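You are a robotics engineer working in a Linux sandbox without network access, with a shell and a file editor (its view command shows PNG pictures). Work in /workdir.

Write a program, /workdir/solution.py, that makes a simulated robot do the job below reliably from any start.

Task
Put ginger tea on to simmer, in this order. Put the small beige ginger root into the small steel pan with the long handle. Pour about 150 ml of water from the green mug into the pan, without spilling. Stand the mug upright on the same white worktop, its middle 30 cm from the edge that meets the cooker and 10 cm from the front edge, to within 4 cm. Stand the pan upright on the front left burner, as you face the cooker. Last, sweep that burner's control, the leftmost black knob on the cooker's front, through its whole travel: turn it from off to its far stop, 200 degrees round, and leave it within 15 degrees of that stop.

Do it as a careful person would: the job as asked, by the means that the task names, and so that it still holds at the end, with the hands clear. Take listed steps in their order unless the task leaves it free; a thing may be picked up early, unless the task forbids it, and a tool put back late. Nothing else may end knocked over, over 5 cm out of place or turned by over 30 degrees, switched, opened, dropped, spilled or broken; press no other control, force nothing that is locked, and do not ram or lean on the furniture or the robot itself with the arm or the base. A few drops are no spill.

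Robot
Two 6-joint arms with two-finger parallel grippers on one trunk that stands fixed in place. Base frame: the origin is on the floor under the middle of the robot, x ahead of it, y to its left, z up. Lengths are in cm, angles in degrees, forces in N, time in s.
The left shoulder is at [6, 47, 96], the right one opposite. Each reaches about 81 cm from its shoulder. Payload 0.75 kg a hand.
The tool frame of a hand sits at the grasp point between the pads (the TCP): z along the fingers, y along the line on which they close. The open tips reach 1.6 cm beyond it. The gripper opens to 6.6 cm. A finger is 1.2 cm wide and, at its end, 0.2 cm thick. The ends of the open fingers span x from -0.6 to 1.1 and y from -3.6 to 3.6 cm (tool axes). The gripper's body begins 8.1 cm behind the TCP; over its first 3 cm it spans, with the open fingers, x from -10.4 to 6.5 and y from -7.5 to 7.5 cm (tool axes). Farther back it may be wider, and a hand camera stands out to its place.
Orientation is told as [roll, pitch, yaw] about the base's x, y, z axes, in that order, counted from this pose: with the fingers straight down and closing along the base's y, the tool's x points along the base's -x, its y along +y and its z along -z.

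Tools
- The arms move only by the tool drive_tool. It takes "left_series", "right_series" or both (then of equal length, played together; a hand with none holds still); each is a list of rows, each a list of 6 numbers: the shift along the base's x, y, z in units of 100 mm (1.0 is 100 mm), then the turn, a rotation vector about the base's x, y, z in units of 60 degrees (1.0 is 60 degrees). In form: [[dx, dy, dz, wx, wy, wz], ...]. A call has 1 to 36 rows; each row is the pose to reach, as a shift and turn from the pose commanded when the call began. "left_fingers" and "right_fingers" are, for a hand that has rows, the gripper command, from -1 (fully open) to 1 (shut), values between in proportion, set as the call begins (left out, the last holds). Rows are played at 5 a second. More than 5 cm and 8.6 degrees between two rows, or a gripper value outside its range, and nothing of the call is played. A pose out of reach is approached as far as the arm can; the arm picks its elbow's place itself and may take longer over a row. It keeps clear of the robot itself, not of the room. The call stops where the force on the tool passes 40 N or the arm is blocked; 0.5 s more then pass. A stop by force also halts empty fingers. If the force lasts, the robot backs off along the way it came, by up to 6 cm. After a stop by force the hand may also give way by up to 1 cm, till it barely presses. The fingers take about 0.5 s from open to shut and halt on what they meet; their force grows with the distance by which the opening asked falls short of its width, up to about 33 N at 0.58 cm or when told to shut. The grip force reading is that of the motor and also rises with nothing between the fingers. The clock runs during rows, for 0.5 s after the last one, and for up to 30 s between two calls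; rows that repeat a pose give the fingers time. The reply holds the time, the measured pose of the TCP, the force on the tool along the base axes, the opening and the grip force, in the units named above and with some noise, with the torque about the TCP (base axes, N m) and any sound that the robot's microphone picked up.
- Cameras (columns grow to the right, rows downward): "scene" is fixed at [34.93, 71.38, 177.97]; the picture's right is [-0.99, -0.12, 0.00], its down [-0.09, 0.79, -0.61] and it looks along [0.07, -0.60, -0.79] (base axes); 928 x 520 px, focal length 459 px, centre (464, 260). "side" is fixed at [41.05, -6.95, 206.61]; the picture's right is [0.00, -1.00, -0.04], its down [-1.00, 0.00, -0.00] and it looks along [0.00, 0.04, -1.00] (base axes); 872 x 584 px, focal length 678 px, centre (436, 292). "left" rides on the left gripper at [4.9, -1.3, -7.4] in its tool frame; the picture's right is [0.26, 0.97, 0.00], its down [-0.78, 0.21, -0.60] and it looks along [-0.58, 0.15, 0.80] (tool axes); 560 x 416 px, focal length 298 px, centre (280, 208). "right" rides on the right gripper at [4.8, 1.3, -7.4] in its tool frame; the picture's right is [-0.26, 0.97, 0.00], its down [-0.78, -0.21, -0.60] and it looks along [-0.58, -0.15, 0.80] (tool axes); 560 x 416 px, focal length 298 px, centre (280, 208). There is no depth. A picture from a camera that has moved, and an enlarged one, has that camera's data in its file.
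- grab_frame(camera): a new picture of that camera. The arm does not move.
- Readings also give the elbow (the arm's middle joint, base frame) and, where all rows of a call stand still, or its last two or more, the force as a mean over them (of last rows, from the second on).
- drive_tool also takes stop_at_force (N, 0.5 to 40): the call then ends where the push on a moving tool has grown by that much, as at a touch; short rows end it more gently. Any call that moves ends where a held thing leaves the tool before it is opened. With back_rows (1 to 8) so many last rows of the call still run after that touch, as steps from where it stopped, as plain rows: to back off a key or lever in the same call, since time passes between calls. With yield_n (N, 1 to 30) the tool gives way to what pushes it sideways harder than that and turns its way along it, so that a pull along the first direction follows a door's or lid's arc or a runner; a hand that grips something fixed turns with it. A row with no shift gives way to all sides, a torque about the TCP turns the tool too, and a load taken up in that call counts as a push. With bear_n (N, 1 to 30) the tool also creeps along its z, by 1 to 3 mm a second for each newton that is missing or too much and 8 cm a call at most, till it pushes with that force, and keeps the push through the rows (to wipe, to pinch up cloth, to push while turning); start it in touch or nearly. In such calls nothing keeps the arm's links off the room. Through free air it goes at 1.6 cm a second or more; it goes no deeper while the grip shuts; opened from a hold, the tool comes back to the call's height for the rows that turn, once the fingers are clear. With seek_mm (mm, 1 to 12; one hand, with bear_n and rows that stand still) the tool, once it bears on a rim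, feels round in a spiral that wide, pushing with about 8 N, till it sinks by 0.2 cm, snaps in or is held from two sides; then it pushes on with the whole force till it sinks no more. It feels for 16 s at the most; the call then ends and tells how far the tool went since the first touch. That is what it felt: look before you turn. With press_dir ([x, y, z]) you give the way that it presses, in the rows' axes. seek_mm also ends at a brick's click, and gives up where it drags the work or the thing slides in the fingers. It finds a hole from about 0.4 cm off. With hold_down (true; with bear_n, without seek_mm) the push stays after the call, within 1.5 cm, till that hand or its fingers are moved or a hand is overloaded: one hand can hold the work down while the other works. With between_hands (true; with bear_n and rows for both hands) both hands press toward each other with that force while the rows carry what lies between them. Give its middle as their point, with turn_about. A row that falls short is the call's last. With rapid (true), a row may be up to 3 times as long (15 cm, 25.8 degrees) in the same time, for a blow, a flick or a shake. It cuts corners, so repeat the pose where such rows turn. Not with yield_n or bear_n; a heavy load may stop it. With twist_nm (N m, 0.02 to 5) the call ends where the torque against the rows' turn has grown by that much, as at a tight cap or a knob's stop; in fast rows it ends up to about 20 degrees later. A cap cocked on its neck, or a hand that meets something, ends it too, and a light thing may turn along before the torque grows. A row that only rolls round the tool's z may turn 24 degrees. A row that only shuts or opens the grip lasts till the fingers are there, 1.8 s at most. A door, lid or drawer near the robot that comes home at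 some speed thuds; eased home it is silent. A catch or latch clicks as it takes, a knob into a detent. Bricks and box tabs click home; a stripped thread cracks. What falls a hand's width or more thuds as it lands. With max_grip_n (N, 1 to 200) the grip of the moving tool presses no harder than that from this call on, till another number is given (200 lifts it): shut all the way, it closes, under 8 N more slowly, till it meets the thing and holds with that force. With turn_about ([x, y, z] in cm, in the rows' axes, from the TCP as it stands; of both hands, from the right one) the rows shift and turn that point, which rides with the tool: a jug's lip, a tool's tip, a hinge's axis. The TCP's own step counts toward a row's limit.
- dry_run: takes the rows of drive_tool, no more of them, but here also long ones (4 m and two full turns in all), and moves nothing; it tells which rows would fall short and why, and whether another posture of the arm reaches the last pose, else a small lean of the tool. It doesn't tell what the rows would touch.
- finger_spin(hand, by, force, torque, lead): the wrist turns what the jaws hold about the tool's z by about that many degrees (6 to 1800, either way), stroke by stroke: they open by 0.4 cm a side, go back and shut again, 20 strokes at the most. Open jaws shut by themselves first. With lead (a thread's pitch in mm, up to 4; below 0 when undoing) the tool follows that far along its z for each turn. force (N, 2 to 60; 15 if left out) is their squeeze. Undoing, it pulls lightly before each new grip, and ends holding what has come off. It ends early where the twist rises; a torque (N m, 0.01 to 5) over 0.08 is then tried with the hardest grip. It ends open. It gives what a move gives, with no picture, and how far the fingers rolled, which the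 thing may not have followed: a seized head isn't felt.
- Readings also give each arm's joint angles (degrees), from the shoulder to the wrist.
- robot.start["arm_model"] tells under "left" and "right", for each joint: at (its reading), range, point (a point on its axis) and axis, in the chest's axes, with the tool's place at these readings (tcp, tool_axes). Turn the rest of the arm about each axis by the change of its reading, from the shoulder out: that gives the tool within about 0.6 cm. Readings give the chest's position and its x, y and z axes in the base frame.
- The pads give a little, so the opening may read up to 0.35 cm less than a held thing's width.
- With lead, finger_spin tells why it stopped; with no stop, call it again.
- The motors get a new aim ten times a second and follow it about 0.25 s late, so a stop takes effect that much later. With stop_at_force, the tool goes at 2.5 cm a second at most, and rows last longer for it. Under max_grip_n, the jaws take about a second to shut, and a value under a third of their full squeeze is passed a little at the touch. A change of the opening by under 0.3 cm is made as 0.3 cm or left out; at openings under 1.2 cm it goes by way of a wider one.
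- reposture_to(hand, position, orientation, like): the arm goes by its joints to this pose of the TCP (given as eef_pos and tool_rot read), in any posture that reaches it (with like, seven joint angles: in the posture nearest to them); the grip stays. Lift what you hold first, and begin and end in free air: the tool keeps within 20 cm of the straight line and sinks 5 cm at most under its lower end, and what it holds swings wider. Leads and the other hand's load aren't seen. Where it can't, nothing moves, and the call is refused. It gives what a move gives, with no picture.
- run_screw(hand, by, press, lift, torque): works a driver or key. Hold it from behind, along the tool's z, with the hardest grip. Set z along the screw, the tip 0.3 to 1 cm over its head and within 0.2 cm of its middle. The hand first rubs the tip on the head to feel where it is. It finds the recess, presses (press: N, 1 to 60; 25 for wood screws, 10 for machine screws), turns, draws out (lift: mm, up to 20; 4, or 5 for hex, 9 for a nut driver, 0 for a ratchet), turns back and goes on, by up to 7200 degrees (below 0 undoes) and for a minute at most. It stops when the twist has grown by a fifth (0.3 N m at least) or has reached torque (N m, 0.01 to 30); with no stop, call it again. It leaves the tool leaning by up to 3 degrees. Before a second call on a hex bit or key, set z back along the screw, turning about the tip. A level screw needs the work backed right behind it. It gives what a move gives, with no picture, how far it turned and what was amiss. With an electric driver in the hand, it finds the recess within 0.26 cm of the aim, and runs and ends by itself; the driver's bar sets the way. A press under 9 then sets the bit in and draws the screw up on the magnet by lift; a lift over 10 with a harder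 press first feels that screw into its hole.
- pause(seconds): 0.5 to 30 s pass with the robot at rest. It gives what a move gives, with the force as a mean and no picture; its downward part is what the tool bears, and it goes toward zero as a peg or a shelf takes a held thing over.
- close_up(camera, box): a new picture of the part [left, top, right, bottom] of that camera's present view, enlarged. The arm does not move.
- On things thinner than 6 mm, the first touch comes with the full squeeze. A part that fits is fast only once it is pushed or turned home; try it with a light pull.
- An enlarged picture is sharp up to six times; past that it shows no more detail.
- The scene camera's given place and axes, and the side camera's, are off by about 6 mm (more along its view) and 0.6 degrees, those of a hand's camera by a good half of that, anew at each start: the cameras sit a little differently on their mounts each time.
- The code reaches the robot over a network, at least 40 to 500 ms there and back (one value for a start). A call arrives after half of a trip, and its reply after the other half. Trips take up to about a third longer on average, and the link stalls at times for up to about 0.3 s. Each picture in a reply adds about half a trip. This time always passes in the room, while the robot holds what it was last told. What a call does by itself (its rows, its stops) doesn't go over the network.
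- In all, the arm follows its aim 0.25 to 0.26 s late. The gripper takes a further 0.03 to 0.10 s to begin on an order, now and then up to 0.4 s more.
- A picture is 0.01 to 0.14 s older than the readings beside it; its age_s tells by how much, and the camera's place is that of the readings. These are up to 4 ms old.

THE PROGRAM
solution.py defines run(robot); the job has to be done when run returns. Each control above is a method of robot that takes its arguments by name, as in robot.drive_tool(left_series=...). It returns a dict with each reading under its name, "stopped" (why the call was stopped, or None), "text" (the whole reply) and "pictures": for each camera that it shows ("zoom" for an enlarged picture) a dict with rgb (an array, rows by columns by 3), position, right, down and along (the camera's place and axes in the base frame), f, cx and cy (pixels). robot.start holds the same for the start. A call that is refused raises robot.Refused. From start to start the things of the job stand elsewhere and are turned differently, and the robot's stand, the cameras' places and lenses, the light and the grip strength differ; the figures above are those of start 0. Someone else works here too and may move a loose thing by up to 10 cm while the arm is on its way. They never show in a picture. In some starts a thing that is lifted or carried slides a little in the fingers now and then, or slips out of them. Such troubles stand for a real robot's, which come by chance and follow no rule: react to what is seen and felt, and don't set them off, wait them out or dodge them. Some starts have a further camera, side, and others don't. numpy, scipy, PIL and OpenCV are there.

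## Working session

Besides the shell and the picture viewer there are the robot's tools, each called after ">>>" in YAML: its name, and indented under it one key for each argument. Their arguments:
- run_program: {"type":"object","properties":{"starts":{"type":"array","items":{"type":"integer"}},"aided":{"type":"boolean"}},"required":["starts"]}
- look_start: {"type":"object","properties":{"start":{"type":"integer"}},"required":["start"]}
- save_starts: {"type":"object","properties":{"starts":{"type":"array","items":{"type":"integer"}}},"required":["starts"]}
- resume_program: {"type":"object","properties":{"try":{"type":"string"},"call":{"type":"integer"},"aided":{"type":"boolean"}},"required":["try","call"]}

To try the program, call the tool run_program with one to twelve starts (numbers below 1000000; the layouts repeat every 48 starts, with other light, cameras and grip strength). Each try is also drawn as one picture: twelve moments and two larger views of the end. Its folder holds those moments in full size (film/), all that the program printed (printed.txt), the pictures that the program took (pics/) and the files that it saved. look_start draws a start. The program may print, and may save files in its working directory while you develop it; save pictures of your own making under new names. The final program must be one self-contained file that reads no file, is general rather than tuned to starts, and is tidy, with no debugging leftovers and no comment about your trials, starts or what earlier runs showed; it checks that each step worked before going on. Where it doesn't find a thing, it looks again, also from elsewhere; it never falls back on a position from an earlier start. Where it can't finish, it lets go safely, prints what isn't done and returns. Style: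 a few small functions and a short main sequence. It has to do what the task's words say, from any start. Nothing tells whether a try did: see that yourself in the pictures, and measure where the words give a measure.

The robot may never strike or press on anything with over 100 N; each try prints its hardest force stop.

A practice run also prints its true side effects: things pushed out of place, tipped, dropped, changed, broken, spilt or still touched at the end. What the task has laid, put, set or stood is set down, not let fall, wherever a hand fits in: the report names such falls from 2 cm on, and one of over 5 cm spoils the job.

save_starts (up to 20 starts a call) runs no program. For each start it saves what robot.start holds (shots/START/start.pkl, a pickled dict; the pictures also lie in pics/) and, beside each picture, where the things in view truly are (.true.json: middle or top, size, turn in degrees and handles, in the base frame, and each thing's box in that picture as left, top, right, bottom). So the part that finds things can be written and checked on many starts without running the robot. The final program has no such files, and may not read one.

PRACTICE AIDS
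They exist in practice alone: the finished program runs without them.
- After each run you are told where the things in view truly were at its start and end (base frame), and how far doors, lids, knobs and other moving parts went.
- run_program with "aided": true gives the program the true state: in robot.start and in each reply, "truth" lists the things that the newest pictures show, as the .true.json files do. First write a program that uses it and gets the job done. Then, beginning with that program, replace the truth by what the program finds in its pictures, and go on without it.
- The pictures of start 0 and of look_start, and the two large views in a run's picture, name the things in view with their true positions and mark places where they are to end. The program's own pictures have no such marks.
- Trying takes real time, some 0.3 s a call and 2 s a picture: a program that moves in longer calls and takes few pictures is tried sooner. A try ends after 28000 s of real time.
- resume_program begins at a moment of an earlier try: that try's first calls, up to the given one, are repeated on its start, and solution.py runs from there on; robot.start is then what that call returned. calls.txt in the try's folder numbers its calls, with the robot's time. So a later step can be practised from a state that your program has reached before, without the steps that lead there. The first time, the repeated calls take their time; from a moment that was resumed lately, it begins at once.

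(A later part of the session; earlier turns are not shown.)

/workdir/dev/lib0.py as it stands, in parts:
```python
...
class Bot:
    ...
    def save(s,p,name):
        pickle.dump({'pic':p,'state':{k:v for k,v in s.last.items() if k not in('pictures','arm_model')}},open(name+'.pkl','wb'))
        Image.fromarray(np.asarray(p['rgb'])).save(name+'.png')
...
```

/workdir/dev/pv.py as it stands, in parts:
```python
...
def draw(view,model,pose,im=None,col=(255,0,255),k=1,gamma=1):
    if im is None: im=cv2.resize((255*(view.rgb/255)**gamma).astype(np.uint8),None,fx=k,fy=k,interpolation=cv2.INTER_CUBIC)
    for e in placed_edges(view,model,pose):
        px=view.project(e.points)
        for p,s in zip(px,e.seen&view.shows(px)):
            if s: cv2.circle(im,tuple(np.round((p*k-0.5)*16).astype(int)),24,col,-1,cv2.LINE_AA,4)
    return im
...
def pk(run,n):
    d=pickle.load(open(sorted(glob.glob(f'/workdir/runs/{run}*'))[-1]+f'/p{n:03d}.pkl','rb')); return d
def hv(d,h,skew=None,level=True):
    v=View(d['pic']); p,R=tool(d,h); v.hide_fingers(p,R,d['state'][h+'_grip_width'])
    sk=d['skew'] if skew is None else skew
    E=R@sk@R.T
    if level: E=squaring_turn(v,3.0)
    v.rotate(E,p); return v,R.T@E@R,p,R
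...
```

>>> run_program:
  starts: [9608,9625,9636,9630,9641,9642,9629,9646,9609,9644,9637,9624]

```text
start 9608: the program ran to its end; ended at 470 s after 232 calls; force stops 0; side effects: ginger root was let fall 4 cm into its place; picture: runs/085_start9608/film.png
truly, at the start (base frame, cm): ginger root middle [43.6, -3.0, 92.4], turned 64.0 degrees; milk pan middle [61.9, 1.9, 96.3], turned -125.0 degrees; mug middle [48.4, 12.9, 96.1], turned 150.0 degrees; left worktop top [54.0, 23.0, 91.4], turned -90.0 degrees; front left ring top [56.5, -26.5, 94.6], turned -90.0 degrees; front left knob middle [36.8, -22.9, 85.3], turned to 0.0 degrees (shut 0.0, open 200.0); back right knob middle [36.8, -60.0, 85.3], turned to 0.0 degrees (shut 0.0, open 200.0); back left knob middle [36.8, -34.0, 85.3], turned to 0.0 degrees (shut 0.0, open 200.0); front right knob middle [36.8, -71.1, 85.3], turned to 0.0 degrees (shut 0.0, open 200.0); burner cap middle [56.5, -67.5, 92.7], turned -90.0 degrees; burner cap middle [56.5, -26.5, 92.7], turned -90.0 degrees
truly, at the end (base frame, cm): ginger root middle [58.7, -28.0, 96.1], turned 137.0 degrees; milk pan middle [51.8, -33.6, 99.5], turned -131.0 degrees; mug middle [50.2, 21.7, 96.1], turned 149.0 degrees; left worktop top [54.0, 23.0, 91.4], turned -90.0 degrees; front left ring top [56.5, -26.5, 94.6], turned -90.0 degrees; front left knob middle [36.8, -22.9, 85.3], turned to 199.9 degrees (shut 0.0, open 200.0); back right knob middle [36.8, -60.0, 85.3], turned to 0.0 degrees (shut 0.0, open 200.0); back left knob middle [36.8, -34.0, 85.3], turned to 0.0 degrees (shut 0.0, open 200.0); front right knob middle [36.8, -71.1, 85.3], turned to 0.0 degrees (shut 0.0, open 200.0); burner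 cap middle [56.5, -67.5, 92.7], turned -90.0 degrees; burner cap middle [56.5, -26.5, 92.7], turned -90.0 degrees
truly, parts that move: front left knob turns from 0 (shut) to 200 (open) degrees: 0 at the start, 0 to 200 on the way, 199.9 at the end; back right knob turns from 0 (shut) to 200 (open) degrees: 0 at the start, 0 to 0 on the way, 0 at the end; back left knob turns from 0 (shut) to 200 (open) degrees: 0 at the start, 0 to 0 on the way, 0 at the end; front right knob turns from 0 (shut) to 200 (open) degrees: 0 at the start, 0 to 0 on the way, 0 at the end; utensil drawer slides from 0 (shut) to 400 (open) mm: 0 at the start, 0 to 0 on the way, 0 at the end; oven door turns from 0 (shut) to 88 (open) degrees: -0 at the start, -0 to -0 on the way, -0 at the end
poured 141.91163064887655
STOP stopped in row 12 (right hand): the held thing left the tool; the commanded
STOP stopped in row 3 (right hand): the held thing left the tool; the commanded 
Done.

start 9625: the program ran to its end; ended at 444 s after 234 calls; force stops 0; side effects: ginger root was let fall 3 cm into its place; picture: runs/085_start9625/film.png
truly, at the start (base frame, cm): ginger root middle [43.6, 1.6, 92.4], turned -80.0 degrees; milk pan middle [61.9, 1.9, 96.3], turned -125.0 degrees; mug middle [48.4, 12.9, 96.1], turned 150.0 degrees; left worktop top [54.0, 23.0, 91.4], turned -90.0 degrees; front left ring top [56.5, -26.5, 94.6], turned -90.0 degrees; front left knob middle [36.8, -22.9, 85.3], turned to 0.0 degrees (shut 0.0, open 200.0); back left knob middle [36.8, -34.0, 85.3], turned to 0.0 degrees (shut 0.0, open 200.0); back right knob middle [36.8, -60.0, 85.3], turned to 0.0 degrees (shut 0.0, open 200.0); front right knob middle [36.8, -71.1,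 85.3], turned to 0.0 degrees (shut 0.0, open 200.0); burner cap middle [56.5, -26.5, 92.7], turned -90.0 degrees; burner cap middle [56.5, -67.5, 92.7], turned -90.0 degrees
truly, at the end (base frame, cm): ginger root middle [57.2, -26.4, 96.2], turned -25.0 degrees; milk pan middle [51.9, -32.1, 99.5], turned -126.0 degrees; mug middle [50.0, 21.4, 96.1], turned 157.0 degrees; left worktop top [54.0, 23.0, 91.4], turned -90.0 degrees; front left ring top [56.5, -26.5, 94.6], turned -90.0 degrees; front left knob middle [36.8, -22.9, 85.3], turned to 200.0 degrees (shut 0.0, open 200.0); back left knob middle [36.8, -34.0, 85.3], turned to 0.0 degrees (shut 0.0, open 200.0); back right knob middle [36.8, -60.0, 85.3], turned to 0.0 degrees (shut 0.0, open 200.0); front right knob middle [36.8, -71.1, 85.3], turned to 0.0 degrees (shut 0.0, open 200.0); burner cap middle [56.5, -26.5, 92.7], turned -90.0 degrees; burner cap middle [56.5, -67.5, 92.7], turned -90.0 degrees
truly, parts that move: front left knob turns from 0 (shut) to 200 (open) degrees: 0 at the start, 0 to 200 on the way, 200 at the end; back left knob turns from 0 (shut) to 200 (open) degrees: 0 at the start, 0 to 0 on the way, 0 at the end; back right knob turns from 0 (shut) to 200 (open) degrees: 0 at the start, 0 to 0 on the way, 0 at the end; front right knob turns from 0 (shut) to 200 (open) degrees: 0 at the start, 0 to 0 on the way, 0 at the end; utensil drawer slides from 0 (shut) to 400 (open) mm: 0 at the start, 0 to 0 on the way, 0 at the end; oven door turns from 0 (shut) to 88 (open) degrees: -0 at the start, -0 to -0 on the way, -0 at the end
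poured 142.3926870239575
STOP stopped in row 6 (right hand): the held thing left the tool; the commanded 
Done.

start 9636: the program ran to its end; ended at 444 s after 236 calls; force stops 0; side effects: ginger root was let fall 4 cm into its place; picture: runs/085_start9636/film.png
truly, at the start (base frame, cm): ginger root middle [43.8, -1.8, 92.4], turned -97.0 degrees; milk pan middle [61.9, 1.9, 96.3], turned -125.0 degrees; mug middle [48.4, 12.9, 96.1], turned 150.0 degrees; left worktop top [54.0, 23.0, 91.4], turned -90.0 degrees; front left ring top [56.5, -26.5, 94.6], turned -90.0 degrees; front left knob middle [36.8, -22.9, 85.3], turned to 0.0 degrees (shut 0.0, open 200.0); back left knob middle [36.8, -34.0, 85.3], turned to 0.0 degrees (shut 0.0, open 200.0); back right knob middle [36.8, -60.0, 85.3], turned to 0.0 degrees (shut 0.0, open 200.0); front right knob middle [36.8, -71.1, 85.3], turned to 0.0 degrees (shut 0.0, open 200.0); burner cap middle [56.5, -26.5, 92.7], turned -90.0 degrees; burner cap middle [56.5, -67.5, 92.7], turned -90.0 degrees
truly, at the end (base frame, cm): ginger root middle [57.5, -26.3, 96.2], turned -29.0 degrees; milk pan middle [51.9, -32.6, 99.5], turned -126.0 degrees; mug middle [50.0, 20.9, 96.1], turned 163.0 degrees; left worktop top [54.0, 23.0, 91.4], turned -90.0 degrees; front left ring top [56.5, -26.5, 94.6], turned -90.0 degrees; front left knob middle [36.8, -22.9, 85.3], turned to 200.0 degrees (shut 0.0, open 200.0); back left knob middle [36.8, -34.0, 85.3], turned to 0.0 degrees (shut 0.0, open 200.0); back right knob middle [36.8, -60.0, 85.3], turned to 0.0 degrees (shut 0.0, open 200.0); front right knob middle [36.8, -71.1, 85.3], turned to 0.0 degrees (shut 0.0, open 200.0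); burner cap middle [56.5, -26.5, 92.7], turned -90.0 degrees; burner cap middle [56.5, -67.5, 92.7], turned -90.0 degrees
truly, parts that move: front left knob turns from 0 (shut) to 200 (open) degrees: 0 at the start, 0 to 200 on the way, 200 at the end; back left knob turns from 0 (shut) to 200 (open) degrees: 0 at the start, 0 to 0 on the way, 0 at the end; back right knob turns from 0 (shut) to 200 (open) degrees: 0 at the start, 0 to 0 on the way, 0 at the end; front right knob turns from 0 (shut) to 200 (open) degrees: 0 at the start, 0 to 0 on the way, 0 at the end; utensil drawer slides from 0 (shut) to 400 (open) mm: 0 at the start, 0 to 0 on the way, 0 at the end; oven door turns from 0 (shut) to 88 (open) degrees: -0 at the start, -0 to -0 on the way, -0 at the end
poured 137.5821232731481
STOP stopped in row 3 (right hand): the held thing left the tool; the commanded 
Done.

start 9630: the program ran to its end; ended at 359 s after 222 calls; force stops 0; side effects: ginger root was let fall 4 cm into its place; picture: runs/085_start9630/film.png
truly, at the start (base frame, cm): ginger root middle [44.2, -2.8, 92.4], turned -79.0 degrees; milk pan middle [61.9, 1.9, 96.3], turned -125.0 degrees; mug middle [48.4, 12.9, 96.1], turned 150.0 degrees; left worktop top [54.0, 23.0, 91.4], turned -90.0 degrees; front left ring top [56.5, -26.5, 94.6], turned -90.0 degrees; front left knob middle [36.8, -22.9, 85.3], turned to 0.0 degrees (shut 0.0, open 200.0); back left knob middle [36.8, -34.0, 85.3], turned to 0.0 degrees (shut 0.0, open 200.0); back right knob middle [36.8, -60.0, 85.3], turned to 0.0 degrees (shut 0.0, open 200.0); front right knob middle [36.8, -71.1, 85.3], turned to 0.0 degrees (shut 0.0, open 200.0); burner cap middle [56.5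, -26.5, 92.7], turned -90.0 degrees; burner cap middle [56.5, -67.5, 92.7], turned -90.0 degrees
truly, at the end (base frame, cm): ginger root middle [59.4, -25.9, 96.2], turned -27.0 degrees; milk pan middle [52.1, -32.2, 99.5], turned -127.0 degrees; mug middle [50.2, 21.5, 96.1], turned 150.0 degrees; left worktop top [54.0, 23.0, 91.4], turned -90.0 degrees; front left ring top [56.5, -26.5, 94.6], turned -90.0 degrees; front left knob middle [36.8, -22.9, 85.3], turned to 200.0 degrees (shut 0.0, open 200.0); back left knob middle [36.8, -34.0, 85.3], turned to 0.0 degrees (shut 0.0, open 200.0); back right knob middle [36.8, -60.0, 85.3], turned to 0.0 degrees (shut 0.0, open 200.0); front right knob middle [36.8, -71.1, 85.3], turned to 0.0 degrees (shut 0.0, open 200.0); burner cap middle [56.5, -26.5, 92.7], turned -90.0 degrees; burner cap middle [56.5, -67.5, 92.7], turned -90.0 degrees
truly, parts that move: front left knob turns from 0 (shut) to 200 (open) degrees: 0 at the start, 0 to 200 on the way, 200 at the end; back left knob turns from 0 (shut) to 200 (open) degrees: 0 at the start, 0 to 0 on the way, 0 at the end; back right knob turns from 0 (shut) to 200 (open) degrees: 0 at the start, 0 to 0 on the way, 0 at the end; front right knob turns from 0 (shut) to 200 (open) degrees: 0 at the start, 0 to 0 on the way, 0 at the end; utensil drawer slides from 0 (shut) to 400 (open) mm: 0 at the start, 0 to 0 on the way, 0 at the end; oven door turns from 0 (shut) to 88 (open) degrees: -0 at the start, -0 to -0 on the way, -0 at the end
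poured 142.3926870239575
STOP stopped in row 12 (right hand): the held thing left the tool; the commanded
STOP stopped in row 8 (right hand): the held thing left the tool; the commanded 
Done.

start 9641: the program ran to its end; ended at 342 s after 218 calls; force stops 0; side effects: milk pan was dropped, not set down; picture: runs/085_start9641/film.png
truly, at the start (base frame, cm): ginger root middle [38.7, 9.1, 92.4], turned 117.0 degrees; milk pan middle [56.9, 16.9, 96.3], turned -125.0 degrees; mug middle [43.4, 27.9, 96.1], turned 150.0 degrees; left worktop top [49.0, 38.0, 91.4], turned -90.0 degrees; front left ring top [51.5, -11.5, 94.6], turned -90.0 degrees; front left knob middle [31.8, -7.9, 85.3], turned to 0.0 degrees (shut 0.0, open 200.0); back right knob middle [31.8, -45.0, 85.3], turned to 0.0 degrees (shut 0.0, open 200.0); front right knob middle [31.8, -56.1, 85.3], turned to 0.0 degrees (shut 0.0, open 200.0); burner cap middle [51.5, -52.5, 92.7], turned -90.0 degrees; right hob grate middle [63.2, -49.6, 92.7], turned -90.0 degrees; back left knob middle [31.8, -19.0, 85.3], turned to 0.0 degrees (shut 0.0, open 200.0); pink gerbera middle [76.2, 13.6, 115.6], turned -90.0 degrees
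truly, at the end (base frame, cm): milk pan middle [47.9, 4.0, 99.0], turned -122.0 degrees; mug middle [45.4, 36.0, 96.1], turned 160.0 degrees; left worktop top [49.0, 38.0, 91.4], turned -90.0 degrees; front left ring top [51.5, -11.5, 94.6], turned -90.0 degrees; front left knob middle [31.8, -7.9, 85.3], turned to 0.0 degrees (shut 0.0, open 200.0); back right knob middle [31.8, -45.0, 85.3], turned to 0.0 degrees (shut 0.0, open 200.0); front right knob middle [31.8, -56.1, 85.3], turned to 0.0 degrees (shut 0.0, open 200.0); burner cap middle [51.5, -52.5, 92.7], turned -90.0 degrees; back left knob middle [31.8, -19.0, 85.3], turned to 0.0 degrees (shut 0.0, open 200.0); right hob grate middle [63.2, -49.6, 92.7], turned -90.0 degrees
truly, parts that move: front left knob turns from 0 (shut) to 200 (open) degrees: 0 at the start, 0 to 0 on the way, 0 at the end; back right knob turns from 0 (shut) to 200 (open) degrees: 0 at the start, 0 to 0 on the way, 0 at the end; front right knob turns from 0 (shut) to 200 (open) degrees: 0 at the start, 0 to 0 on the way, 0 at the end; back left knob turns from 0 (shut) to 200 (open) degrees: 0 at the start, 0 to 0 on the way, 0 at the end; utensil drawer slides from 0 (shut) to 400 (open) mm: 0 at the start, 0 to 0 on the way, 0 at the end
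poured 177.028746029785
STOP stopped in row 10 (right hand): the held thing left the tool; the commanded
Setback: the pan isn't between the fingers
Setback: the pan wasn't found
Setback: the pan wasn't found
Setback: the pan wasn't found
Setback: the pan wasn't found
Setback: the pan wasn't found
Not done: the pan onto the burner; the knob to its far stop

start 9642: the program ran to its end; ended at 380 s after 221 calls; force stops 0; side effects: none; picture: runs/085_start9642/film.png
truly, at the start (base frame, cm): ginger root middle [39.1, 13.9, 92.4], turned -96.0 degrees; milk pan middle [56.9, 16.9, 96.3], turned -125.0 degrees; mug middle [43.4, 27.9, 96.1], turned 150.0 degrees; left worktop top [49.0, 38.0, 91.4], turned -90.0 degrees; front left ring top [51.5, -11.5, 94.6], turned -90.0 degrees; front left knob middle [31.8, -7.9, 85.3], turned to 0.0 degrees (shut 0.0, open 200.0); back right knob middle [31.8, -45.0, 85.3], turned to 0.0 degrees (shut 0.0, open 200.0); front right knob middle [31.8, -56.1, 85.3], turned to 0.0 degrees (shut 0.0, open 200.0); burner cap middle [51.5, -52.5, 92.7], turned -90.0 degrees; right hob grate middle [63.2, -49.6, 92.7], turned -90.0 degrees; back left knob middle [31.8, -19.0, 85.3], turned to 0.0 degrees (shut 0.0, open 200.0)
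truly, at the end (base frame, cm): ginger root middle [50.5, -8.8, 96.1], turned -29.0 degrees; milk pan middle [46.6, -15.5, 99.5], turned -122.0 degrees; mug middle [45.9, 37.2, 96.1], turned 153.0 degrees; left worktop top [49.0, 38.0, 91.4], turned -90.0 degrees; front left ring top [51.5, -11.5, 94.6], turned -90.0 degrees; front left knob middle [31.8, -7.9, 85.3], turned to 199.3 degrees (shut 0.0, open 200.0); back right knob middle [31.8, -45.0, 85.3], turned to 0.0 degrees (shut 0.0, open 200.0); front right knob middle [31.8, -56.1, 85.3], turned to 0.0 degrees (shut 0.0, open 200.0); burner cap middle [51.5, -52.5, 92.7], turned -90.0 degrees; right hob grate middle [63.2, -49.6, 92.7], turned -90.0 degrees; back left knob middle [31.8, -19.0, 85.3], turned to 0.0 degrees (shut 0.0, open 200.0)
truly, parts that move: front left knob turns from 0 (shut) to 200 (open) degrees: 0 at the start, 0 to 200 on the way, 199.3 at the end; back right knob turns from 0 (shut) to 200 (open) degrees: 0 at the start, 0 to 0 on the way, 0 at the end; front right knob turns from 0 (shut) to 200 (open) degrees: 0 at the start, 0 to 0 on the way, 0 at the end; back left knob turns from 0 (shut) to 200 (open) degrees: 0 at the start, 0 to 0 on the way, 0 at the end; utensil drawer slides from 0 (shut) to 400 (open) mm: 0 at the start, 0 to 0 on the way, 0 at the end; oven door turns from 0 (shut) to 88 (open) degrees: -0 at the start, -0 to -0 on the way, -0 at the end
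poured 151.05170177541436
STOP stopped in row 12 (right hand): the held thing left the tool; the commanded
STOP stopped in row 12 (right hand): the held thing left the tool; the commanded
Done.

start 9629: the program ran to its end; ended at 424 s after 245 calls; force stops 0; side effects: none; picture: runs/085_start9629/film.png
truly, at the start (base frame, cm): ginger root middle [37.8, 11.0, 92.4], turned -84.0 degrees; milk pan middle [56.9, 16.9, 96.3], turned -125.0 degrees; mug middle [43.4, 27.9, 96.1], turned 150.0 degrees; left worktop top [49.0, 38.0, 91.4], turned -90.0 degrees; front left ring top [51.5, -11.5, 94.6], turned -90.0 degrees; front left knob middle [31.8, -7.9, 85.3], turned to 0.0 degrees (shut 0.0, open 200.0); back right knob middle [31.8, -45.0, 85.3], turned to 0.0 degrees (shut 0.0, open 200.0); front right knob middle [31.8, -56.1, 85.3], turned to 0.0 degrees (shut 0.0, open 200.0); burner cap middle [51.5, -52.5, 92.7], turned -90.0 degrees; right hob grate middle [63.2, -49.6, 92.7], turned -90.0 degrees; back left knob middle [31.8, -19.0, 85.3], turned to 0.0 degrees (shut 0.0, open 200.0)
truly, at the end (base frame, cm): ginger root middle [50.5, -11.3, 96.1], turned -31.0 degrees; milk pan middle [46.8, -18.2, 99.5], turned -127.0 degrees; mug middle [45.7, 35.9, 96.1], turned 165.0 degrees; left worktop top [49.0, 38.0, 91.4], turned -90.0 degrees; front left ring top [51.5, -11.5, 94.6], turned -90.0 degrees; front left knob middle [31.8, -7.9, 85.3], turned to 199.9 degrees (shut 0.0, open 200.0); back right knob middle [31.8, -45.0, 85.3], turned to 0.0 degrees (shut 0.0, open 200.0); front right knob middle [31.8, -56.1, 85.3], turned to 0.0 degrees (shut 0.0, open 200.0); burner cap middle [51.5, -52.5, 92.7],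 turned -90.0 degrees; right hob grate middle [63.2, -49.6, 92.7], turned -90.0 degrees; back left knob middle [31.8, -19.0, 85.3], turned to 0.0 degrees (shut 0.0, open 200.0)
truly, parts that move: front left knob turns from 0 (shut) to 200 (open) degrees: 0 at the start, 0 to 200 on the way, 199.9 at the end; back right knob turns from 0 (shut) to 200 (open) degrees: 0 at the start, 0 to 0 on the way, 0 at the end; front right knob turns from 0 (shut) to 200 (open) degrees: 0 at the start, 0 to 0 on the way, 0 at the end; back left knob turns from 0 (shut) to 200 (open) degrees: 0 at the start, 0 to 0 on the way, 0 at the end; utensil drawer slides from 0 (shut) to 400 (open) mm: 0 at the start, 0 to 0 on the way, 0 at the end; oven door turns from 0 (shut) to 88 (open) degrees: -0 at the start, -0 to -0 on the way, -0 at the end
poured 163.55916752751872
STOP stopped in row 12 (right hand): the held thing left the tool; the commanded
Done.

start 9646: the program ran to its end; ended at 423 s after 243 calls; force stops 0; side effects: ginger root was let fall 3 cm into its place; picture: runs/085_start9646/film.png
truly, at the start (base frame, cm): ginger root middle [39.3, -6.9, 92.4], turned -94.0 degrees; milk pan middle [56.9, -3.2, 96.3], turned -125.0 degrees; mug middle [43.5, 7.9, 96.1], turned 150.0 degrees; left worktop top [49.0, 18.0, 91.4], turned -90.0 degrees; front left ring top [51.5, -31.5, 94.6], turned -90.0 degrees; front left knob middle [31.8, -27.9, 85.3], turned to 0.0 degrees (shut 0.0, open 200.0); burner cap middle [51.5, -31.5, 92.7], turned -90.0 degrees; back left knob middle [31.8, -39.0, 85.3], turned to 0.0 degrees (shut 0.0, open 200.0)
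truly, at the end (base frame, cm): ginger root middle [51.8, -31.3, 96.1], turned -58.0 degrees; milk pan middle [47.6, -37.1, 99.5], turned -128.0 degrees; mug middle [45.8, 16.8, 96.1], turned 151.0 degrees; left worktop top [49.0, 18.0, 91.4], turned -90.0 degrees; front left ring top [51.5, -31.5, 94.6], turned -90.0 degrees; front left knob middle [31.8, -27.9, 85.3], turned to 197.5 degrees (shut 0.0, open 200.0); back left knob middle [31.8, -39.0, 85.3], turned to 0.0 degrees (shut 0.0, open 200.0); back right knob middle [31.8, -65.0, 85.3], turned to 0.0 degrees (shut 0.0, open 200.0); burner cap middle [51.5, -31.5, 92.7], turned -90.0 degrees; burner cap middle [51.5, -72.5, 92.7], turned -90.0 degrees; front right knob middle [31.8, -76.1, 85.3], turned to 0.0 degrees (shut 0.0, open 200.0); left hob grate middle [63.1, -34.4, 92.7], turned -90.0 degrees
truly, parts that move: front left knob turns from 0 (shut) to 200 (open) degrees: 0 at the start, 0 to 200 on the way, 197.5 at the end; back left knob turns from 0 (shut) to 200 (open) degrees: 0 at the start, 0 to 0 on the way, 0 at the end; back right knob turns from 0 (shut) to 200 (open) degrees: 0 at the start, 0 to 0 on the way, 0 at the end; front right knob turns from 0 (shut) to 200 (open) degrees: 0 at the start, 0 to 0 on the way, 0 at the end; utensil drawer slides from 0 (shut) to 400 (open) mm: 0 at the start, 0 to 0 on the way, 0 at the end; oven door turns from 0 (shut) to 88 (open) degrees: -0 at the start, -0 to -0 on the way, -0 at the end
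poured 145.27902527444314
STOP stopped in row 3 (right hand): the held thing left the tool; the commanded 
STOP stopped in row 6 (right hand): the held thing left the tool; the commanded 
STOP stopped in row 12 (right hand): the held thing left the tool; the commanded
STOP stopped in row 4 (right hand): the held thing left the tool; the commanded 
Done.

start 9609: the program ran to its end; ended at 388 s after 228 calls; force stops 0; side effects: none; picture: runs/085_start9609/film.png
truly, at the start (base frame, cm): ginger root middle [34.2, -9.9, 92.4], turned -83.0 degrees; milk pan middle [51.9, -8.2, 96.3], turned -125.0 degrees; mug middle [38.4, 2.9, 96.1], turned 150.0 degrees; left worktop top [44.0, 13.0, 91.4], turned -90.0 degrees; front left ring top [46.5, -36.5, 94.6], turned -90.0 degrees; front left knob middle [26.8, -32.9, 85.3], turned to 0.0 degrees (shut 0.0, open 200.0); burner cap middle [46.5, -36.5, 92.7], turned -90.0 degrees; pink gerbera middle [71.2, -11.4, 115.6], turned -90.0 degrees; back left knob middle [26.8, -44.0, 85.3], turned to 0.0 degrees (shut 0.0, open 200.0); left hob grate middle [58.1, -39.4, 92.7], turned -90.0 degrees; pink gerbera middle [71.4, -6.3, 115.3], turned -90.0 degrees
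truly, at the end (base frame, cm): ginger root middle [44.1, -37.2, 96.1], turned -43.0 degrees; milk pan middle [40.9, -42.7, 99.5], turned -123.0 degrees; mug middle [40.3, 11.8, 96.1], turned 141.0 degrees; left worktop top [44.0, 13.0, 91.4], turned -90.0 degrees; front left knob middle [26.8, -32.9, 85.3], turned to 200.0 degrees (shut 0.0, open 200.0); back left knob middle [26.8, -44.0, 85.3], turned to 0.0 degrees (shut 0.0, open 200.0); burner cap middle [46.5, -36.5, 92.7], turned -90.0 degrees; left hob grate middle [58.1, -39.4, 92.7], turned -90.0 degrees; back right knob middle [26.8, -70.0, 85.3], turned to 0.0 degrees (shut 0.0, open 200.0); burner cap middle [46.5, -77.5, 92.7], turned -90.0 degrees
truly, parts that move: front left knob turns from 0 (shut) to 200 (open) degrees: 0 at the start, 0 to 200 on the way, 200 at the end; back left knob turns from 0 (shut) to 200 (open) degrees: 0 at the start, 0 to 0 on the way, 0 at the end; back right knob turns from 0 (shut) to 200 (open) degrees: 0 at the start, 0 to 0 on the way, 0 at the end; utensil drawer slides from 0 (shut) to 400 (open) mm: 0 at the start, 0 to 0 on the way, 0 at the end; front right knob turns from 0 (shut) to 200 (open) degrees: 0 at the start, 0 to 0 on the way, 0 at the end; oven door turns from 0 (shut) to 88 (open) degrees: -0 at the start, -0 to -0 on the way, -0 at the end
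poured 137.1010668980672
Done.

start 9644: the program ran to its end; ended at 467 s after 256 calls; force stops 0; side effects: none; picture: runs/085_start9644/film.png
truly, at the start (base frame, cm): ginger root middle [39.4, 4.0, 92.4], turned 102.0 degrees; milk pan middle [56.9, 11.9, 96.3], turned -125.0 degrees; mug middle [43.4, 22.9, 96.1], turned 150.0 degrees; left worktop top [49.0, 33.0, 91.4], turned -90.0 degrees; front left ring top [51.5, -16.5, 94.6], turned -90.0 degrees; front left knob middle [31.8, -12.9, 85.3], turned to 0.0 degrees (shut 0.0, open 200.0); back right knob middle [31.8, -50.0, 85.3], turned to 0.0 degrees (shut 0.0, open 200.0); burner cap middle [51.5, -57.5, 92.7], turned -90.0 degrees; front right knob middle [31.8, -61.1, 85.3], turned to 0.0 degrees (shut 0.0, open 200.0); back left knob middle [31.8, -24.0, 85.3], turned to 0.0 degrees (shut 0.0, open 200.0); right hob grate middle [63.2, -54.6, 92.7], turned -90.0 degrees; burner cap middle [51.5, -16.5, 92.7], turned -90.0 degrees; pink gerbera middle [76.2, 8.6, 115.6], turned -90.0 degrees
truly, at the end (base frame, cm): ginger root middle [56.0, -16.4, 96.1], turned 88.0 degrees; milk pan middle [46.0, -21.5, 99.5], turned -133.0 degrees; mug middle [45.9, 32.3, 96.1], turned 154.0 degrees; left worktop top [49.0, 33.0, 91.4], turned -90.0 degrees; front left ring top [51.5, -16.5, 94.6], turned -90.0 degrees; front left knob middle [31.8, -12.9, 85.3], turned to 200.0 degrees (shut 0.0, open 200.0); back right knob middle [31.8, -50.0, 85.3], turned to 0.0 degrees (shut 0.0, open 200.0); front right knob middle [31.8, -61.1, 85.3], turned to 0.0 degrees (shut 0.0, open 200.0); burner cap middle [51.5, -57.5, 92.7], turned -90.0 degrees; back left knob middle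 [31.8, -24.0, 85.3], turned to 0.0 degrees (shut 0.0, open 200.0); right hob grate middle [63.2, -54.6, 92.7], turned -90.0 degrees; burner cap middle [51.5, -16.5, 92.7], turned -90.0 degrees
truly, parts that move: front left knob turns from 0 (shut) to 200 (open) degrees: 0 at the start, 0 to 200 on the way, 200 at the end; back right knob turns from 0 (shut) to 200 (open) degrees: 0 at the start, 0 to 0 on the way, 0 at the end; front right knob turns from 0 (shut) to 200 (open) degrees: 0 at the start, 0 to 0 on the way, 0 at the end; back left knob turns from 0 (shut) to 200 (open) degrees: 0 at the start, 0 to 0 on the way, 0 at the end; utensil drawer slides from 0 (shut) to 400 (open) mm: 0 at the start, 0 to 0 on the way, 0 at the end; oven door turns from 0 (shut) to 88 (open) degrees: -0 at the start, -0 to -0 on the way, -0 at the end
poured 163.55916752751875
Done.

start 9637: the program ran to its end; ended at 411 s after 223 calls; force stops 0; side effects: none; picture: runs/085_start9637/film.png
truly, at the start (base frame, cm): ginger root middle [38.2, 4.6, 92.4], turned -107.0 degrees; milk pan middle [56.9, 6.9, 96.3], turned -125.0 degrees; mug middle [43.4, 17.9, 96.1], turned 150.0 degrees; left worktop top [49.0, 28.0, 91.4], turned -90.0 degrees; front left ring top [51.5, -21.5, 94.6], turned -90.0 degrees; front left knob middle [31.8, -17.9, 85.3], turned to 0.0 degrees (shut 0.0, open 200.0); back right knob middle [31.8, -55.0, 85.3], turned to 0.0 degrees (shut 0.0, open 200.0); burner cap middle [51.5, -62.5, 92.7], turned -90.0 degrees; back left knob middle [31.8, -29.0, 85.3], turned to 0.0 degrees (shut 0.0, open 200.0); front right knob middle [31.8, -66.1, 85.3], turned to 0.0 degrees (shut 0.0, open 200.0); burner cap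 middle [51.5, -21.5, 92.7], turned -90.0 degrees; right hob grate middle [63.2, -59.6, 92.7], turned -90.0 degrees; left hob grate middle [63.2, -24.4, 92.7], turned -90.0 degrees
truly, at the end (base frame, cm): ginger root middle [50.7, -21.2, 96.1], turned -34.0 degrees; milk pan middle [46.7, -27.6, 99.5], turned -126.0 degrees; mug middle [45.3, 25.3, 96.1], turned 162.0 degrees; left worktop top [49.0, 28.0, 91.4], turned -90.0 degrees; front left ring top [51.5, -21.5, 94.6], turned -90.0 degrees; front left knob middle [31.8, -17.9, 85.3], turned to 199.4 degrees (shut 0.0, open 200.0); back right knob middle [31.8, -55.0, 85.3], turned to 0.0 degrees (shut 0.0, open 200.0); back left knob middle [31.8, -29.0, 85.3], turned to 0.0 degrees (shut 0.0, open 200.0); front right knob middle [31.8, -66.1, 85.3], turned to 0.0 degrees (shut 0.0, open 200.0); burner cap middle [51.5, -62.5, 92.7], turned -90.0 degrees; burner cap middle [51.5, -21.5, 92.7], turned -90.0 degrees; right hob grate middle [63.2, -59.6, 92.7], turned -90.0 degrees
truly, parts that move: front left knob turns from 0 (shut) to 200 (open) degrees: 0 at the start, 0 to 200 on the way, 199.4 at the end; back right knob turns from 0 (shut) to 200 (open) degrees: 0 at the start, 0 to 0 on the way, 0 at the end; back left knob turns from 0 (shut) to 200 (open) degrees: 0 at the start, 0 to 0 on the way, 0 at the end; front right knob turns from 0 (shut) to 200 (open) degrees: 0 at the start, 0 to 0 on the way, 0 at the end; utensil drawer slides from 0 (shut) to 400 (open) mm: 0 at the start, 0 to 0 on the way, 0 at the end; oven door turns from 0 (shut) to 88 (open) degrees: -0 at the start, -0 to -0 on the way, -0 at the end
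poured 136.6200105229862
Done.

start 9624: the program ran to its end; ended at 367 s after 223 calls; force stops 0; side effects: none; picture: runs/085_start9624/film.png
truly, at the start (base frame, cm): ginger root middle [33.2, -3.3, 92.4], turned -86.0 degrees; milk pan middle [51.9, 1.9, 96.3], turned -125.0 degrees; mug middle [38.4, 12.9, 96.1], turned 150.0 degrees; left worktop top [44.0, 23.0, 91.4], turned -90.0 degrees; front left ring top [46.5, -26.5, 94.6], turned -90.0 degrees; front left knob middle [26.8, -22.9, 85.3], turned to 0.0 degrees (shut 0.0, open 200.0); back left knob middle [26.8, -34.0, 85.3], turned to 0.0 degrees (shut 0.0, open 200.0); back right knob middle [26.8, -60.0, 85.3], turned to 0.0 degrees (shut 0.0, open 200.0); burner cap middle [46.5, -26.5, 92.7], turned -90.0 degrees; burner cap middle [46.5, -67.5, 92.7], turned -90.0 degrees; left hob grate middle [58.2, -29.4, 92.7], turned -90.0 degrees; right hob grate middle [58.2, -64.6, 92.7], turned -90.0 degrees; front right knob middle [26.8, -71.1, 85.3], turned to 0.0 degrees (shut 0.0, open 200.0); orange middle [64.9, 29.8, 98.0], turned -54.0 degrees; orange middle [70.2, 35.9, 99.2], turned -110.0 degrees
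truly, at the end (base frame, cm): ginger root middle [46.2, -25.8, 96.1], turned -43.0 degrees; milk pan middle [41.9, -32.5, 99.5], turned -125.0 degrees; mug middle [40.9, 22.7, 96.1], turned 149.0 degrees; left worktop top [44.0, 23.0, 91.4], turned -90.0 degrees; front left ring top [46.5, -26.5, 94.6], turned -90.0 degrees; front left knob middle [26.8, -22.9, 85.3], turned to 200.0 degrees (shut 0.0, open 200.0); back left knob middle [26.8, -34.0, 85.3], turned to 0.0 degrees (shut 0.0, open 200.0); back right knob middle [26.8, -60.0, 85.3], turned to 0.0 degrees (shut 0.0, open 200.0); burner cap middle [46.5, -26.5, 92.7], turned -90.0 degrees; burner cap middle [46.5, -67.5, 92.7], turned -90.0 degrees; front right knob middle [26.8, -71.1, 85.3], turned to 0.0 degrees (shut 0.0, open 200.0); left hob grate middle [58.2, -29.3, 92.7], turned -90.0 degrees; right hob grate middle [58.2, -64.6, 92.7], turned -90.0 degrees
truly, parts that move: front left knob turns from 0 (shut) to 200 (open) degrees: 0 at the start, 0 to 200 on the way, 200 at the end; back left knob turns from 0 (shut) to 200 (open) degrees: 0 at the start, 0 to 0 on the way, 0 at the end; back right knob turns from 0 (shut) to 200 (open) degrees: 0 at the start, 0 to 0 on the way, 0 at the end; front right knob turns from 0 (shut) to 200 (open) degrees: 0 at the start, 0 to 0 on the way, 0 at the end; utensil drawer slides from 0 (shut) to 400 (open) mm: 0 at the start, 0 to 0 on the way, 0 at the end; oven door turns from 0 (shut) to 88 (open) degrees: -0 at the start, -0 to -0 on the way, -0 at the end
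poured 146.241138024605
STOP stopped in row 7 (right hand): the held thing left the tool; the commanded 
Done.
```

```bash
cd /workdir; grep -n -A14 "^burner" runs/085_start9641/log.txt | cut -c1-190 | head -22; tail -n +1 runs/085_start9641/calls.txt | sed -n '140,160p' | cut -c1-200;  grep -E "^(water|aimed)" runs/085_start9641/log.txt | cut -c1-120; grep -h "^release" runs/085_start96{08,25,36,30,46}/log.txt
```

```text
46:burner [ 13.75 -18.     0.2 ] [0.72] [-0.68 -2.06  1.12]
47-inspect pan [  60.08   22.25   91.02 -122.94] 0.49 [-0.23 -1.93  1.5 ]
48-near t 222.4 r [ 46.75   1.65 101.38] [ 62.4  -0.4 -30.6] F [-10.  -7.   1.] w 6.6 0.2 q [46. 24.  0. 85. 54. 14. 30.] 
49-handle [-1.49  0.3   1.39] 0.37 [-1.39 -2.4   1.61]
50-at handle [-0.01  0.08 -0.14] [-18.1 -19.7  -2.6]
51-grip t 232.0 r [49.88  9.93 99.77] [ 61.7  -0.1 -29.8] F [-5. -5.  1.] w 1.96 30.2 q [50. 43.  0. 56. 25. 22. 61.] 
52-
53-STOP stopped in row 10 (right hand): the held thing left the tool; the commanded
54-Setback: the pan isn't between the fingers
55-locate [('pan', array([  53.64,   10.07,   91.4 , -136.89]), 0.25)]
56-locate [('pan', array([ 53.36,   9.15,  91.4 , -25.76]), 0.24)]
57-locate [('pan', array([ 70.97,  18.71,  91.4 , 110.82]), 0.25)]
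58-locate [('pan', array([ 69.04,  33.12,  91.4 , -82.05]), 0.24)]
59-locate [('pan', array([68.85, 33.43, 91.4 , -6.42]), 0.23)]
60-Setback: the pan wasn't found
140 240.5 s drive_tool
141 242.2 s drive_tool
142 244.9 s reposture_to
143 246.0 s drive_tool
144 246.1 s grab_frame
145 246.4 s close_up
146 248.6 s grab_frame
147 248.8 s close_up
148 252.3 s reposture_to
149 253.4 s drive_tool
150 253.6 s grab_frame
151 257.2 s reposture_to
152 258.2 s drive_tool
153 258.4 s grab_frame
154 261.8 s reposture_to
155 262.8 s drive_tool
156 263.0 s grab_frame
157 266.3 s reposture_to
158 267.4 s drive_tool
159 267.6 s grab_frame
160 267.8 s close_up
water [ 44.83  26.76  91.7  149.84] 0.38 depth 3.75 0.45 ml 198
water [ 44.8   26.74  91.73 149.68] 0.38 depth 3.68 0.44 ml 201
water [ 44.81  26.63  91.73 149.78] 0.36 depth 3.73 0.42 ml 199
aimed 71.2
water [ 47.09  35.08  91.63 159.13] 0.37 depth 8.33 0.3 ml 22
water [ 45.16  35.42  91.69 159.9 ] 0.25 depth 8.83 0.16 ml 3
water [ 46.82  35.14  91.71 159.31] 0.42 depth 4.8 0.07 ml 158
release [0.   0.   6.41] [-0.07 -0.21  0.31] dip 38
release [0.  0.  6.1] [ 0.02 -0.04  0.26] dip 40
release [0.   0.   6.41] [0.11 0.12 0.51] dip 38
release [0.   0.   6.25] [ 0.12 -0.06  0.84] dip 39
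release [0.   0.   5.33] [ 0.05 -0.01  0.52] dip 45
```

View /workdir/runs/085_start9641/film.png

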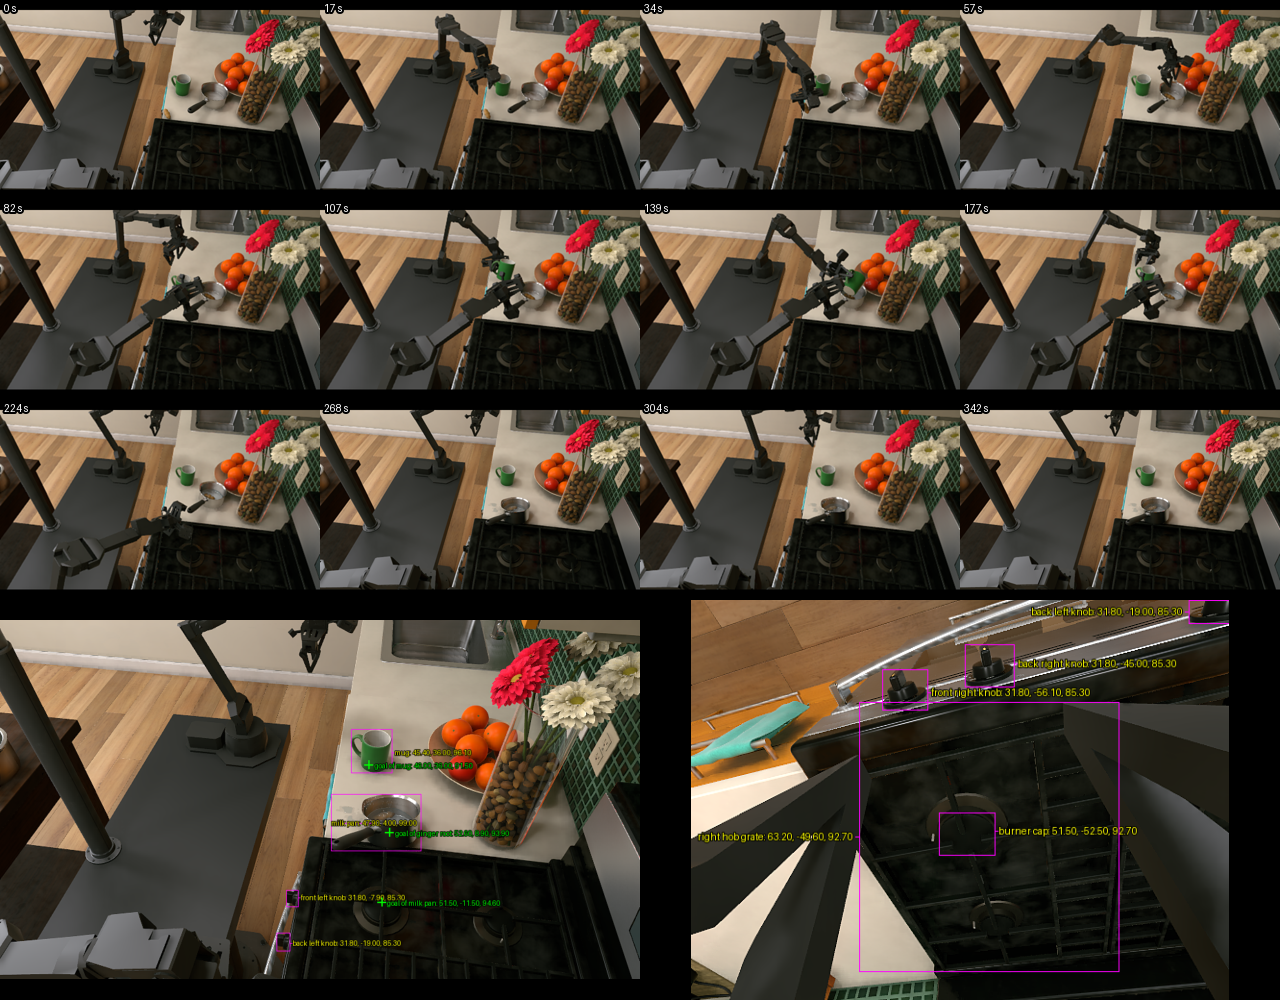

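```bash
cd /workdir; sed -n '128,141p' runs/085_start9641/calls.txt; ls runs/085_start9641/ | tr '\n' ' ' | cut -c1-600; echo; sed -n 40,80p dev/x.py; for f in runs/08[025]_start*/log.txt; do echo -n "$(basename $(dirname $f)) "; grep -E "^(grip t|lifted)" $f | sed -E 's/.* w ([0-9.]+) ([0-9.]+) q.*/\1 \2/' | tr '\n' ' '; grep -E "^handle \[" $f | tail -1 | cut -c1-36; done
```

```text
128 218.2 s drive_tool
129 219.8 s drive_tool
130 221.3 s drive_tool
131 222.4 s drive_tool
132 222.6 s grab_frame
133 224.2 s drive_tool
134 225.3 s drive_tool
135 227.6 s drive_tool
136 229.3 s drive_tool
137 232.0 s drive_tool
138 235.3 s drive_tool
139 237.6 s drive_tool
140 240.5 s drive_tool
141 242.2 s drive_tool
calls.txt film film.png log.txt p003.pkl p004.pkl p007.pkl p010.pkl p011.pkl p014.pkl p018.pkl p031.pkl p043.pkl p046.pkl p047.pkl p050.pkl p051.pkl p054.pkl p055.pkl p058.pkl p061.pkl p065.pkl p074.pkl p075.pkl p077.pkl p078.pkl p080.pkl p081.pkl p083.pkl p084.pkl p087.pkl p088.pkl p090.pkl p091.pkl p107.pkl p108.pkl p111.pkl p112.pkl p115.pkl p116.pkl p123.pkl p127.pkl p132.pkl p144.pkl p145.pkl p146.pkl p147.pkl p150.pkl p153.pkl p156.pkl p159.pkl p160.pkl p161.pkl p162.pkl p165.pkl p168.pkl p171.pkl p174.pkl p175.pkl p176.pkl p177.pkl p180.pkl p183.pkl p186.pkl p189.pkl p190.pkl p191.pkl p

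        pickle.dump({'pic': pic, 'state': state, 'skew': self.skew, 'cam': cam}, open(f'p{COUNT[0]:03d}.pkl', 'wb'))
    return reply
Hand.call = _logged
def true_knob(h):
    t = truth(h, 'front left knob'); return t and ('true', t['now'])
def true_tilt(h, thing):
    if 'truth' not in h.readings: return ''
    zoom(h, 'scene', h.place+4*h.axes[:, 2], 17); t = truth(h, {'pan': 'milk pan', 'ginger': 'ginger root'}.get(thing.name, thing.name))
    return t and ('true', t['tilt'], t['foot_top_z'][0])
def true_edge(h, course):
    t = truth(h, 'mug'); p = truth(h, 'milk pan')
    if not (t and p): return None
    a = turn(-heading(course)*t['tilt']) @ turn(Z*(course+180))
    return turn(-Z*course) @ (np.array(t['centre'])-a@[1.9, MUG_RADIUS, 4.75]-true_pan(h)[:3])

def true_error(h, mug, pan):
    t = truth(h, 'mug'); p = truth(h, 'milk pan')
    if not (t and p): return None
    c = bearing(pan[:3]-SHOULDERS['left'])-12; a = axes_of(mug)
    low = mug[:3]+MUG_RADIUS*a@unit(-a[2]*[1, 1, 0])
    return 'err', (turn(-Z*c) @ (mug[:3]+a@[1.9, 0, 4.75]-pan[:3]-np.array(t['centre'])+true_pan(h)[:3])).round(1), 'edge', (turn(-Z*c) @ (low-pan[:3])).round(1)
import builtins
def print(*a, **k):
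    with open('log.txt', 'a') as f: builtins.print(*a, **k, file=f)
    if a and isinstance(a[0], str) and a[0].split()[:1] and a[0].split()[0] in ('Setback:', 'Done.', 'Not', 'STOP', 'poured'): builtins.print(*a, **k)
080_start0 2.28 32.6 2.28 32.8 handle [-0.36 -0.63 -0.01] 0.5 [ 0.5
080_start144 2.37 20.6 2.18 20.9 handle [-1.04 -0.38  0.77] 0.5 [ 1.2
080_start150 2.36 33.1 2.17 33.6 handle [-1.07 -0.95  0.5 ] 0.48 [-1.
080_start166 2.24 32.5 2.09 32.9 handle [-0.65 -1.61  0.09] 0.51 [ 1.
080_start2 2.32 26.5 2.06 26.0 handle [-1.04 -0.07  0.8 ] 0.53 [-0.
080_start6 2.39 23.8 2.23 24.0 handle [-1.26 -0.08  1.14] 0.46 [-0.
082_start4805 2.26 33.3 2.11 33.1 handle [-0.81 -0.24  1.21] 0.49 [-0.
082_start4807 2.27 32.9 2.27 33.3 handle [-0.51 -1.15  0.44] 0.46 [-0.
082_start4814 2.2 32.9 2.02 33.0 handle [-0.62  0.63  0.59] 0.52 [-0.
082_start4815 2.35 22.0 2.26 22.2 handle [-0.26 -1.17  0.33] 0.5 [ 0.2
082_start4816 2.43 21.6 2.14 22.1 handle [-1.48 -0.3  -0.18] 0.54 [ 0.
082_start4819 2.41 20.4 2.24 20.8 handle [-1.59 -0.53  0.34] 0.56 [-1.
082_start4821 2.29 33.2 2.22 33.1 handle [-0.98 -0.89  0.47] 0.5 [-0.1
082_start4826 2.37 22.6 2.15 23.0 handle [-0.44 -1.79  0.34] 0.49 [ 0.
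082_start4828 2.27 32.9 2.25 32.7 handle [-1.04 -0.34  0.05] 0.56 [-0.
082_start4832 2.32 25.2 2.26 25.2 handle [-0.38 -0.57  0.31] 0.5 [ 0.9
082_start4833 2.34 23.3 2.22 23.1 handle [-1.57  0.2   0.18] 0.52 [-1.
082_start4834 2.26 33.0 2.13 32.9 handle [-0.84  0.16  0.82] 0.55 [-0.
085_start9608 2.27 33.0 2.18 33.3 handle [-0.79 -1.03  0.09] 0.49 [ 0.
085_start9609 2.24 33.2 2.14 33.3 handle [-1.04 -0.38  0.73] 0.48 [-0.
085_start9624 2.34 29.8 2.1 30.5 handle [-1.47 -0.2   0.57] 0.57 [-0.
085_start9625 2.31 32.7 2.14 33.1 handle [-0.6   0.33  0.22] 0.53 [-0.
085_start9629 2.22 32.9 2.07 32.6 handle [-1.26 -0.57  0.69] 0.49 [-1.
085_start9630 2.28 33.1 2.19 33.1 handle [-0.57 -0.59 -0.44] 0.49 [ 0.
085_start9636 2.31 29.9 2.24 30.2 handle [-0.7  -0.75  0.39] 0.47 [-0.
085_start9637 2.27 32.6 2.15 33.2 handle [-0.82 -1.33  0.01] 0.46 [0.3
085_start9641 1.96 30.2 handle [-1.49  0.3   1.39] 0.37 [-1.
085_start9642 2.3 33.1 2.27 32.9 handle [-0.09 -1.71 -0.31] 0.48 [ 2.
085_start9644 2.35 24.1 1.95 24.0 handle [-1.3  -0.37  0.72] 0.52 [ 0.
085_start9646 2.28 33.2 2.15 32.8 handle [-0.24 -0.8   0.49] 0.43 [0.5
```

```bash
cd /workdir/dev; grep -n -A26 "^def pan_handle" ../src/c_models.py | head -40; cat > t46.py <<'EOF'
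from pv import *
np.set_printoptions(precision=2,suppress=True)
ims=[]
for run,n,pose in (('085_start9641',132,np.r_[60.08-1.49,22.25+.3,91.02+1.39,-122.94,0,0]),):
    d=pk(run,n); v,sk,p,R=hv(d,'right')
    im=draw(v,pan_handle_end_on,pose,k=2,gamma=.7)
    ims.append(np.rot90(im,1)[100:900,100:832])
    d=pk(run,127); v,sk,p,R=hv(d,'right')
    im=draw(v,pan_model,np.r_[60.08,22.25,91.02,-122.94,0,0],k=2,gamma=.7)
    ims.append(im[::-1,::-1][32:832,250:850])
Image.fromarray(np.hstack(ims)).save('/workdir/dev/a.png')
EOF
python3 t46.py
```

```text
51:def pan_handle(eye):
52-    edges = bar_edges(PAN_GRIP[:, :3], PAN_GRIP[:, 3], 1.05, eye, "dark")
53-    arc = np.radians(np.linspace(20, 160, 6))
54-    root = np.column_stack([9.1 - 0.25 * np.sin(arc), 1.1 * np.cos(arc), 5.4 + 0.9 * np.sin(arc)])
55-    return edges + [curve_edge(root, X, eye, "dark")]
56-
57-
58:def pan_handle_end_on(eye):
59-    return [hull_edge(PAN_GRIP_SKIN, eye, "dark")]
60-
61-
62-def pan_bowl(eye, spout=0.0):
63-    angles = np.linspace(-180, 180, 48, endpoint=False)
64-    spout = spout * np.exp(-((angles + 90) / 17) ** 2)
65-    rim = (PAN_RADIUS + spout)[:, None] * heading(angles) + PAN_HEIGHT * Z
66-    far = heading(bearing(eye) + 180 + np.linspace(-70, 70, 16))
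67-    floor = 6.1 * far + 0.5 * Z
68-    at_rim = floor + (eye - floor) * (PAN_HEIGHT - 0.5) / max(eye[2] - 0.5, 0.1)
69-    return [curve_edge(rim, -heading(angles), eye, "~dark"),
70-            curve_edge(floor, Z, eye, "~dark", norm(at_rim[:, :2]) < 6)]
71-
72-
73-def pan_model(eye):
74-    return pan_handle(eye) + pan_bowl(eye, spout=0.85)
75-
76-
77-def ginger_model(eye):
78-    around = heading(np.linspace(0, 360, 28, endpoint=False))
79-    radii, centre = np.array([3.2, 1.35, 1.05]), 1.05 * Z
80-    towards = unit((eye - centre) / radii)
81-    side = unit(np.cross(towards, X + 0.01 * Y))
82-    ring = around[:, :1] * side + around[:, 1:2] * np.cross(towards, side)
83-    return [curve_edge(centre + ring * radii, -ring * radii, eye, "tan")]
84-
```

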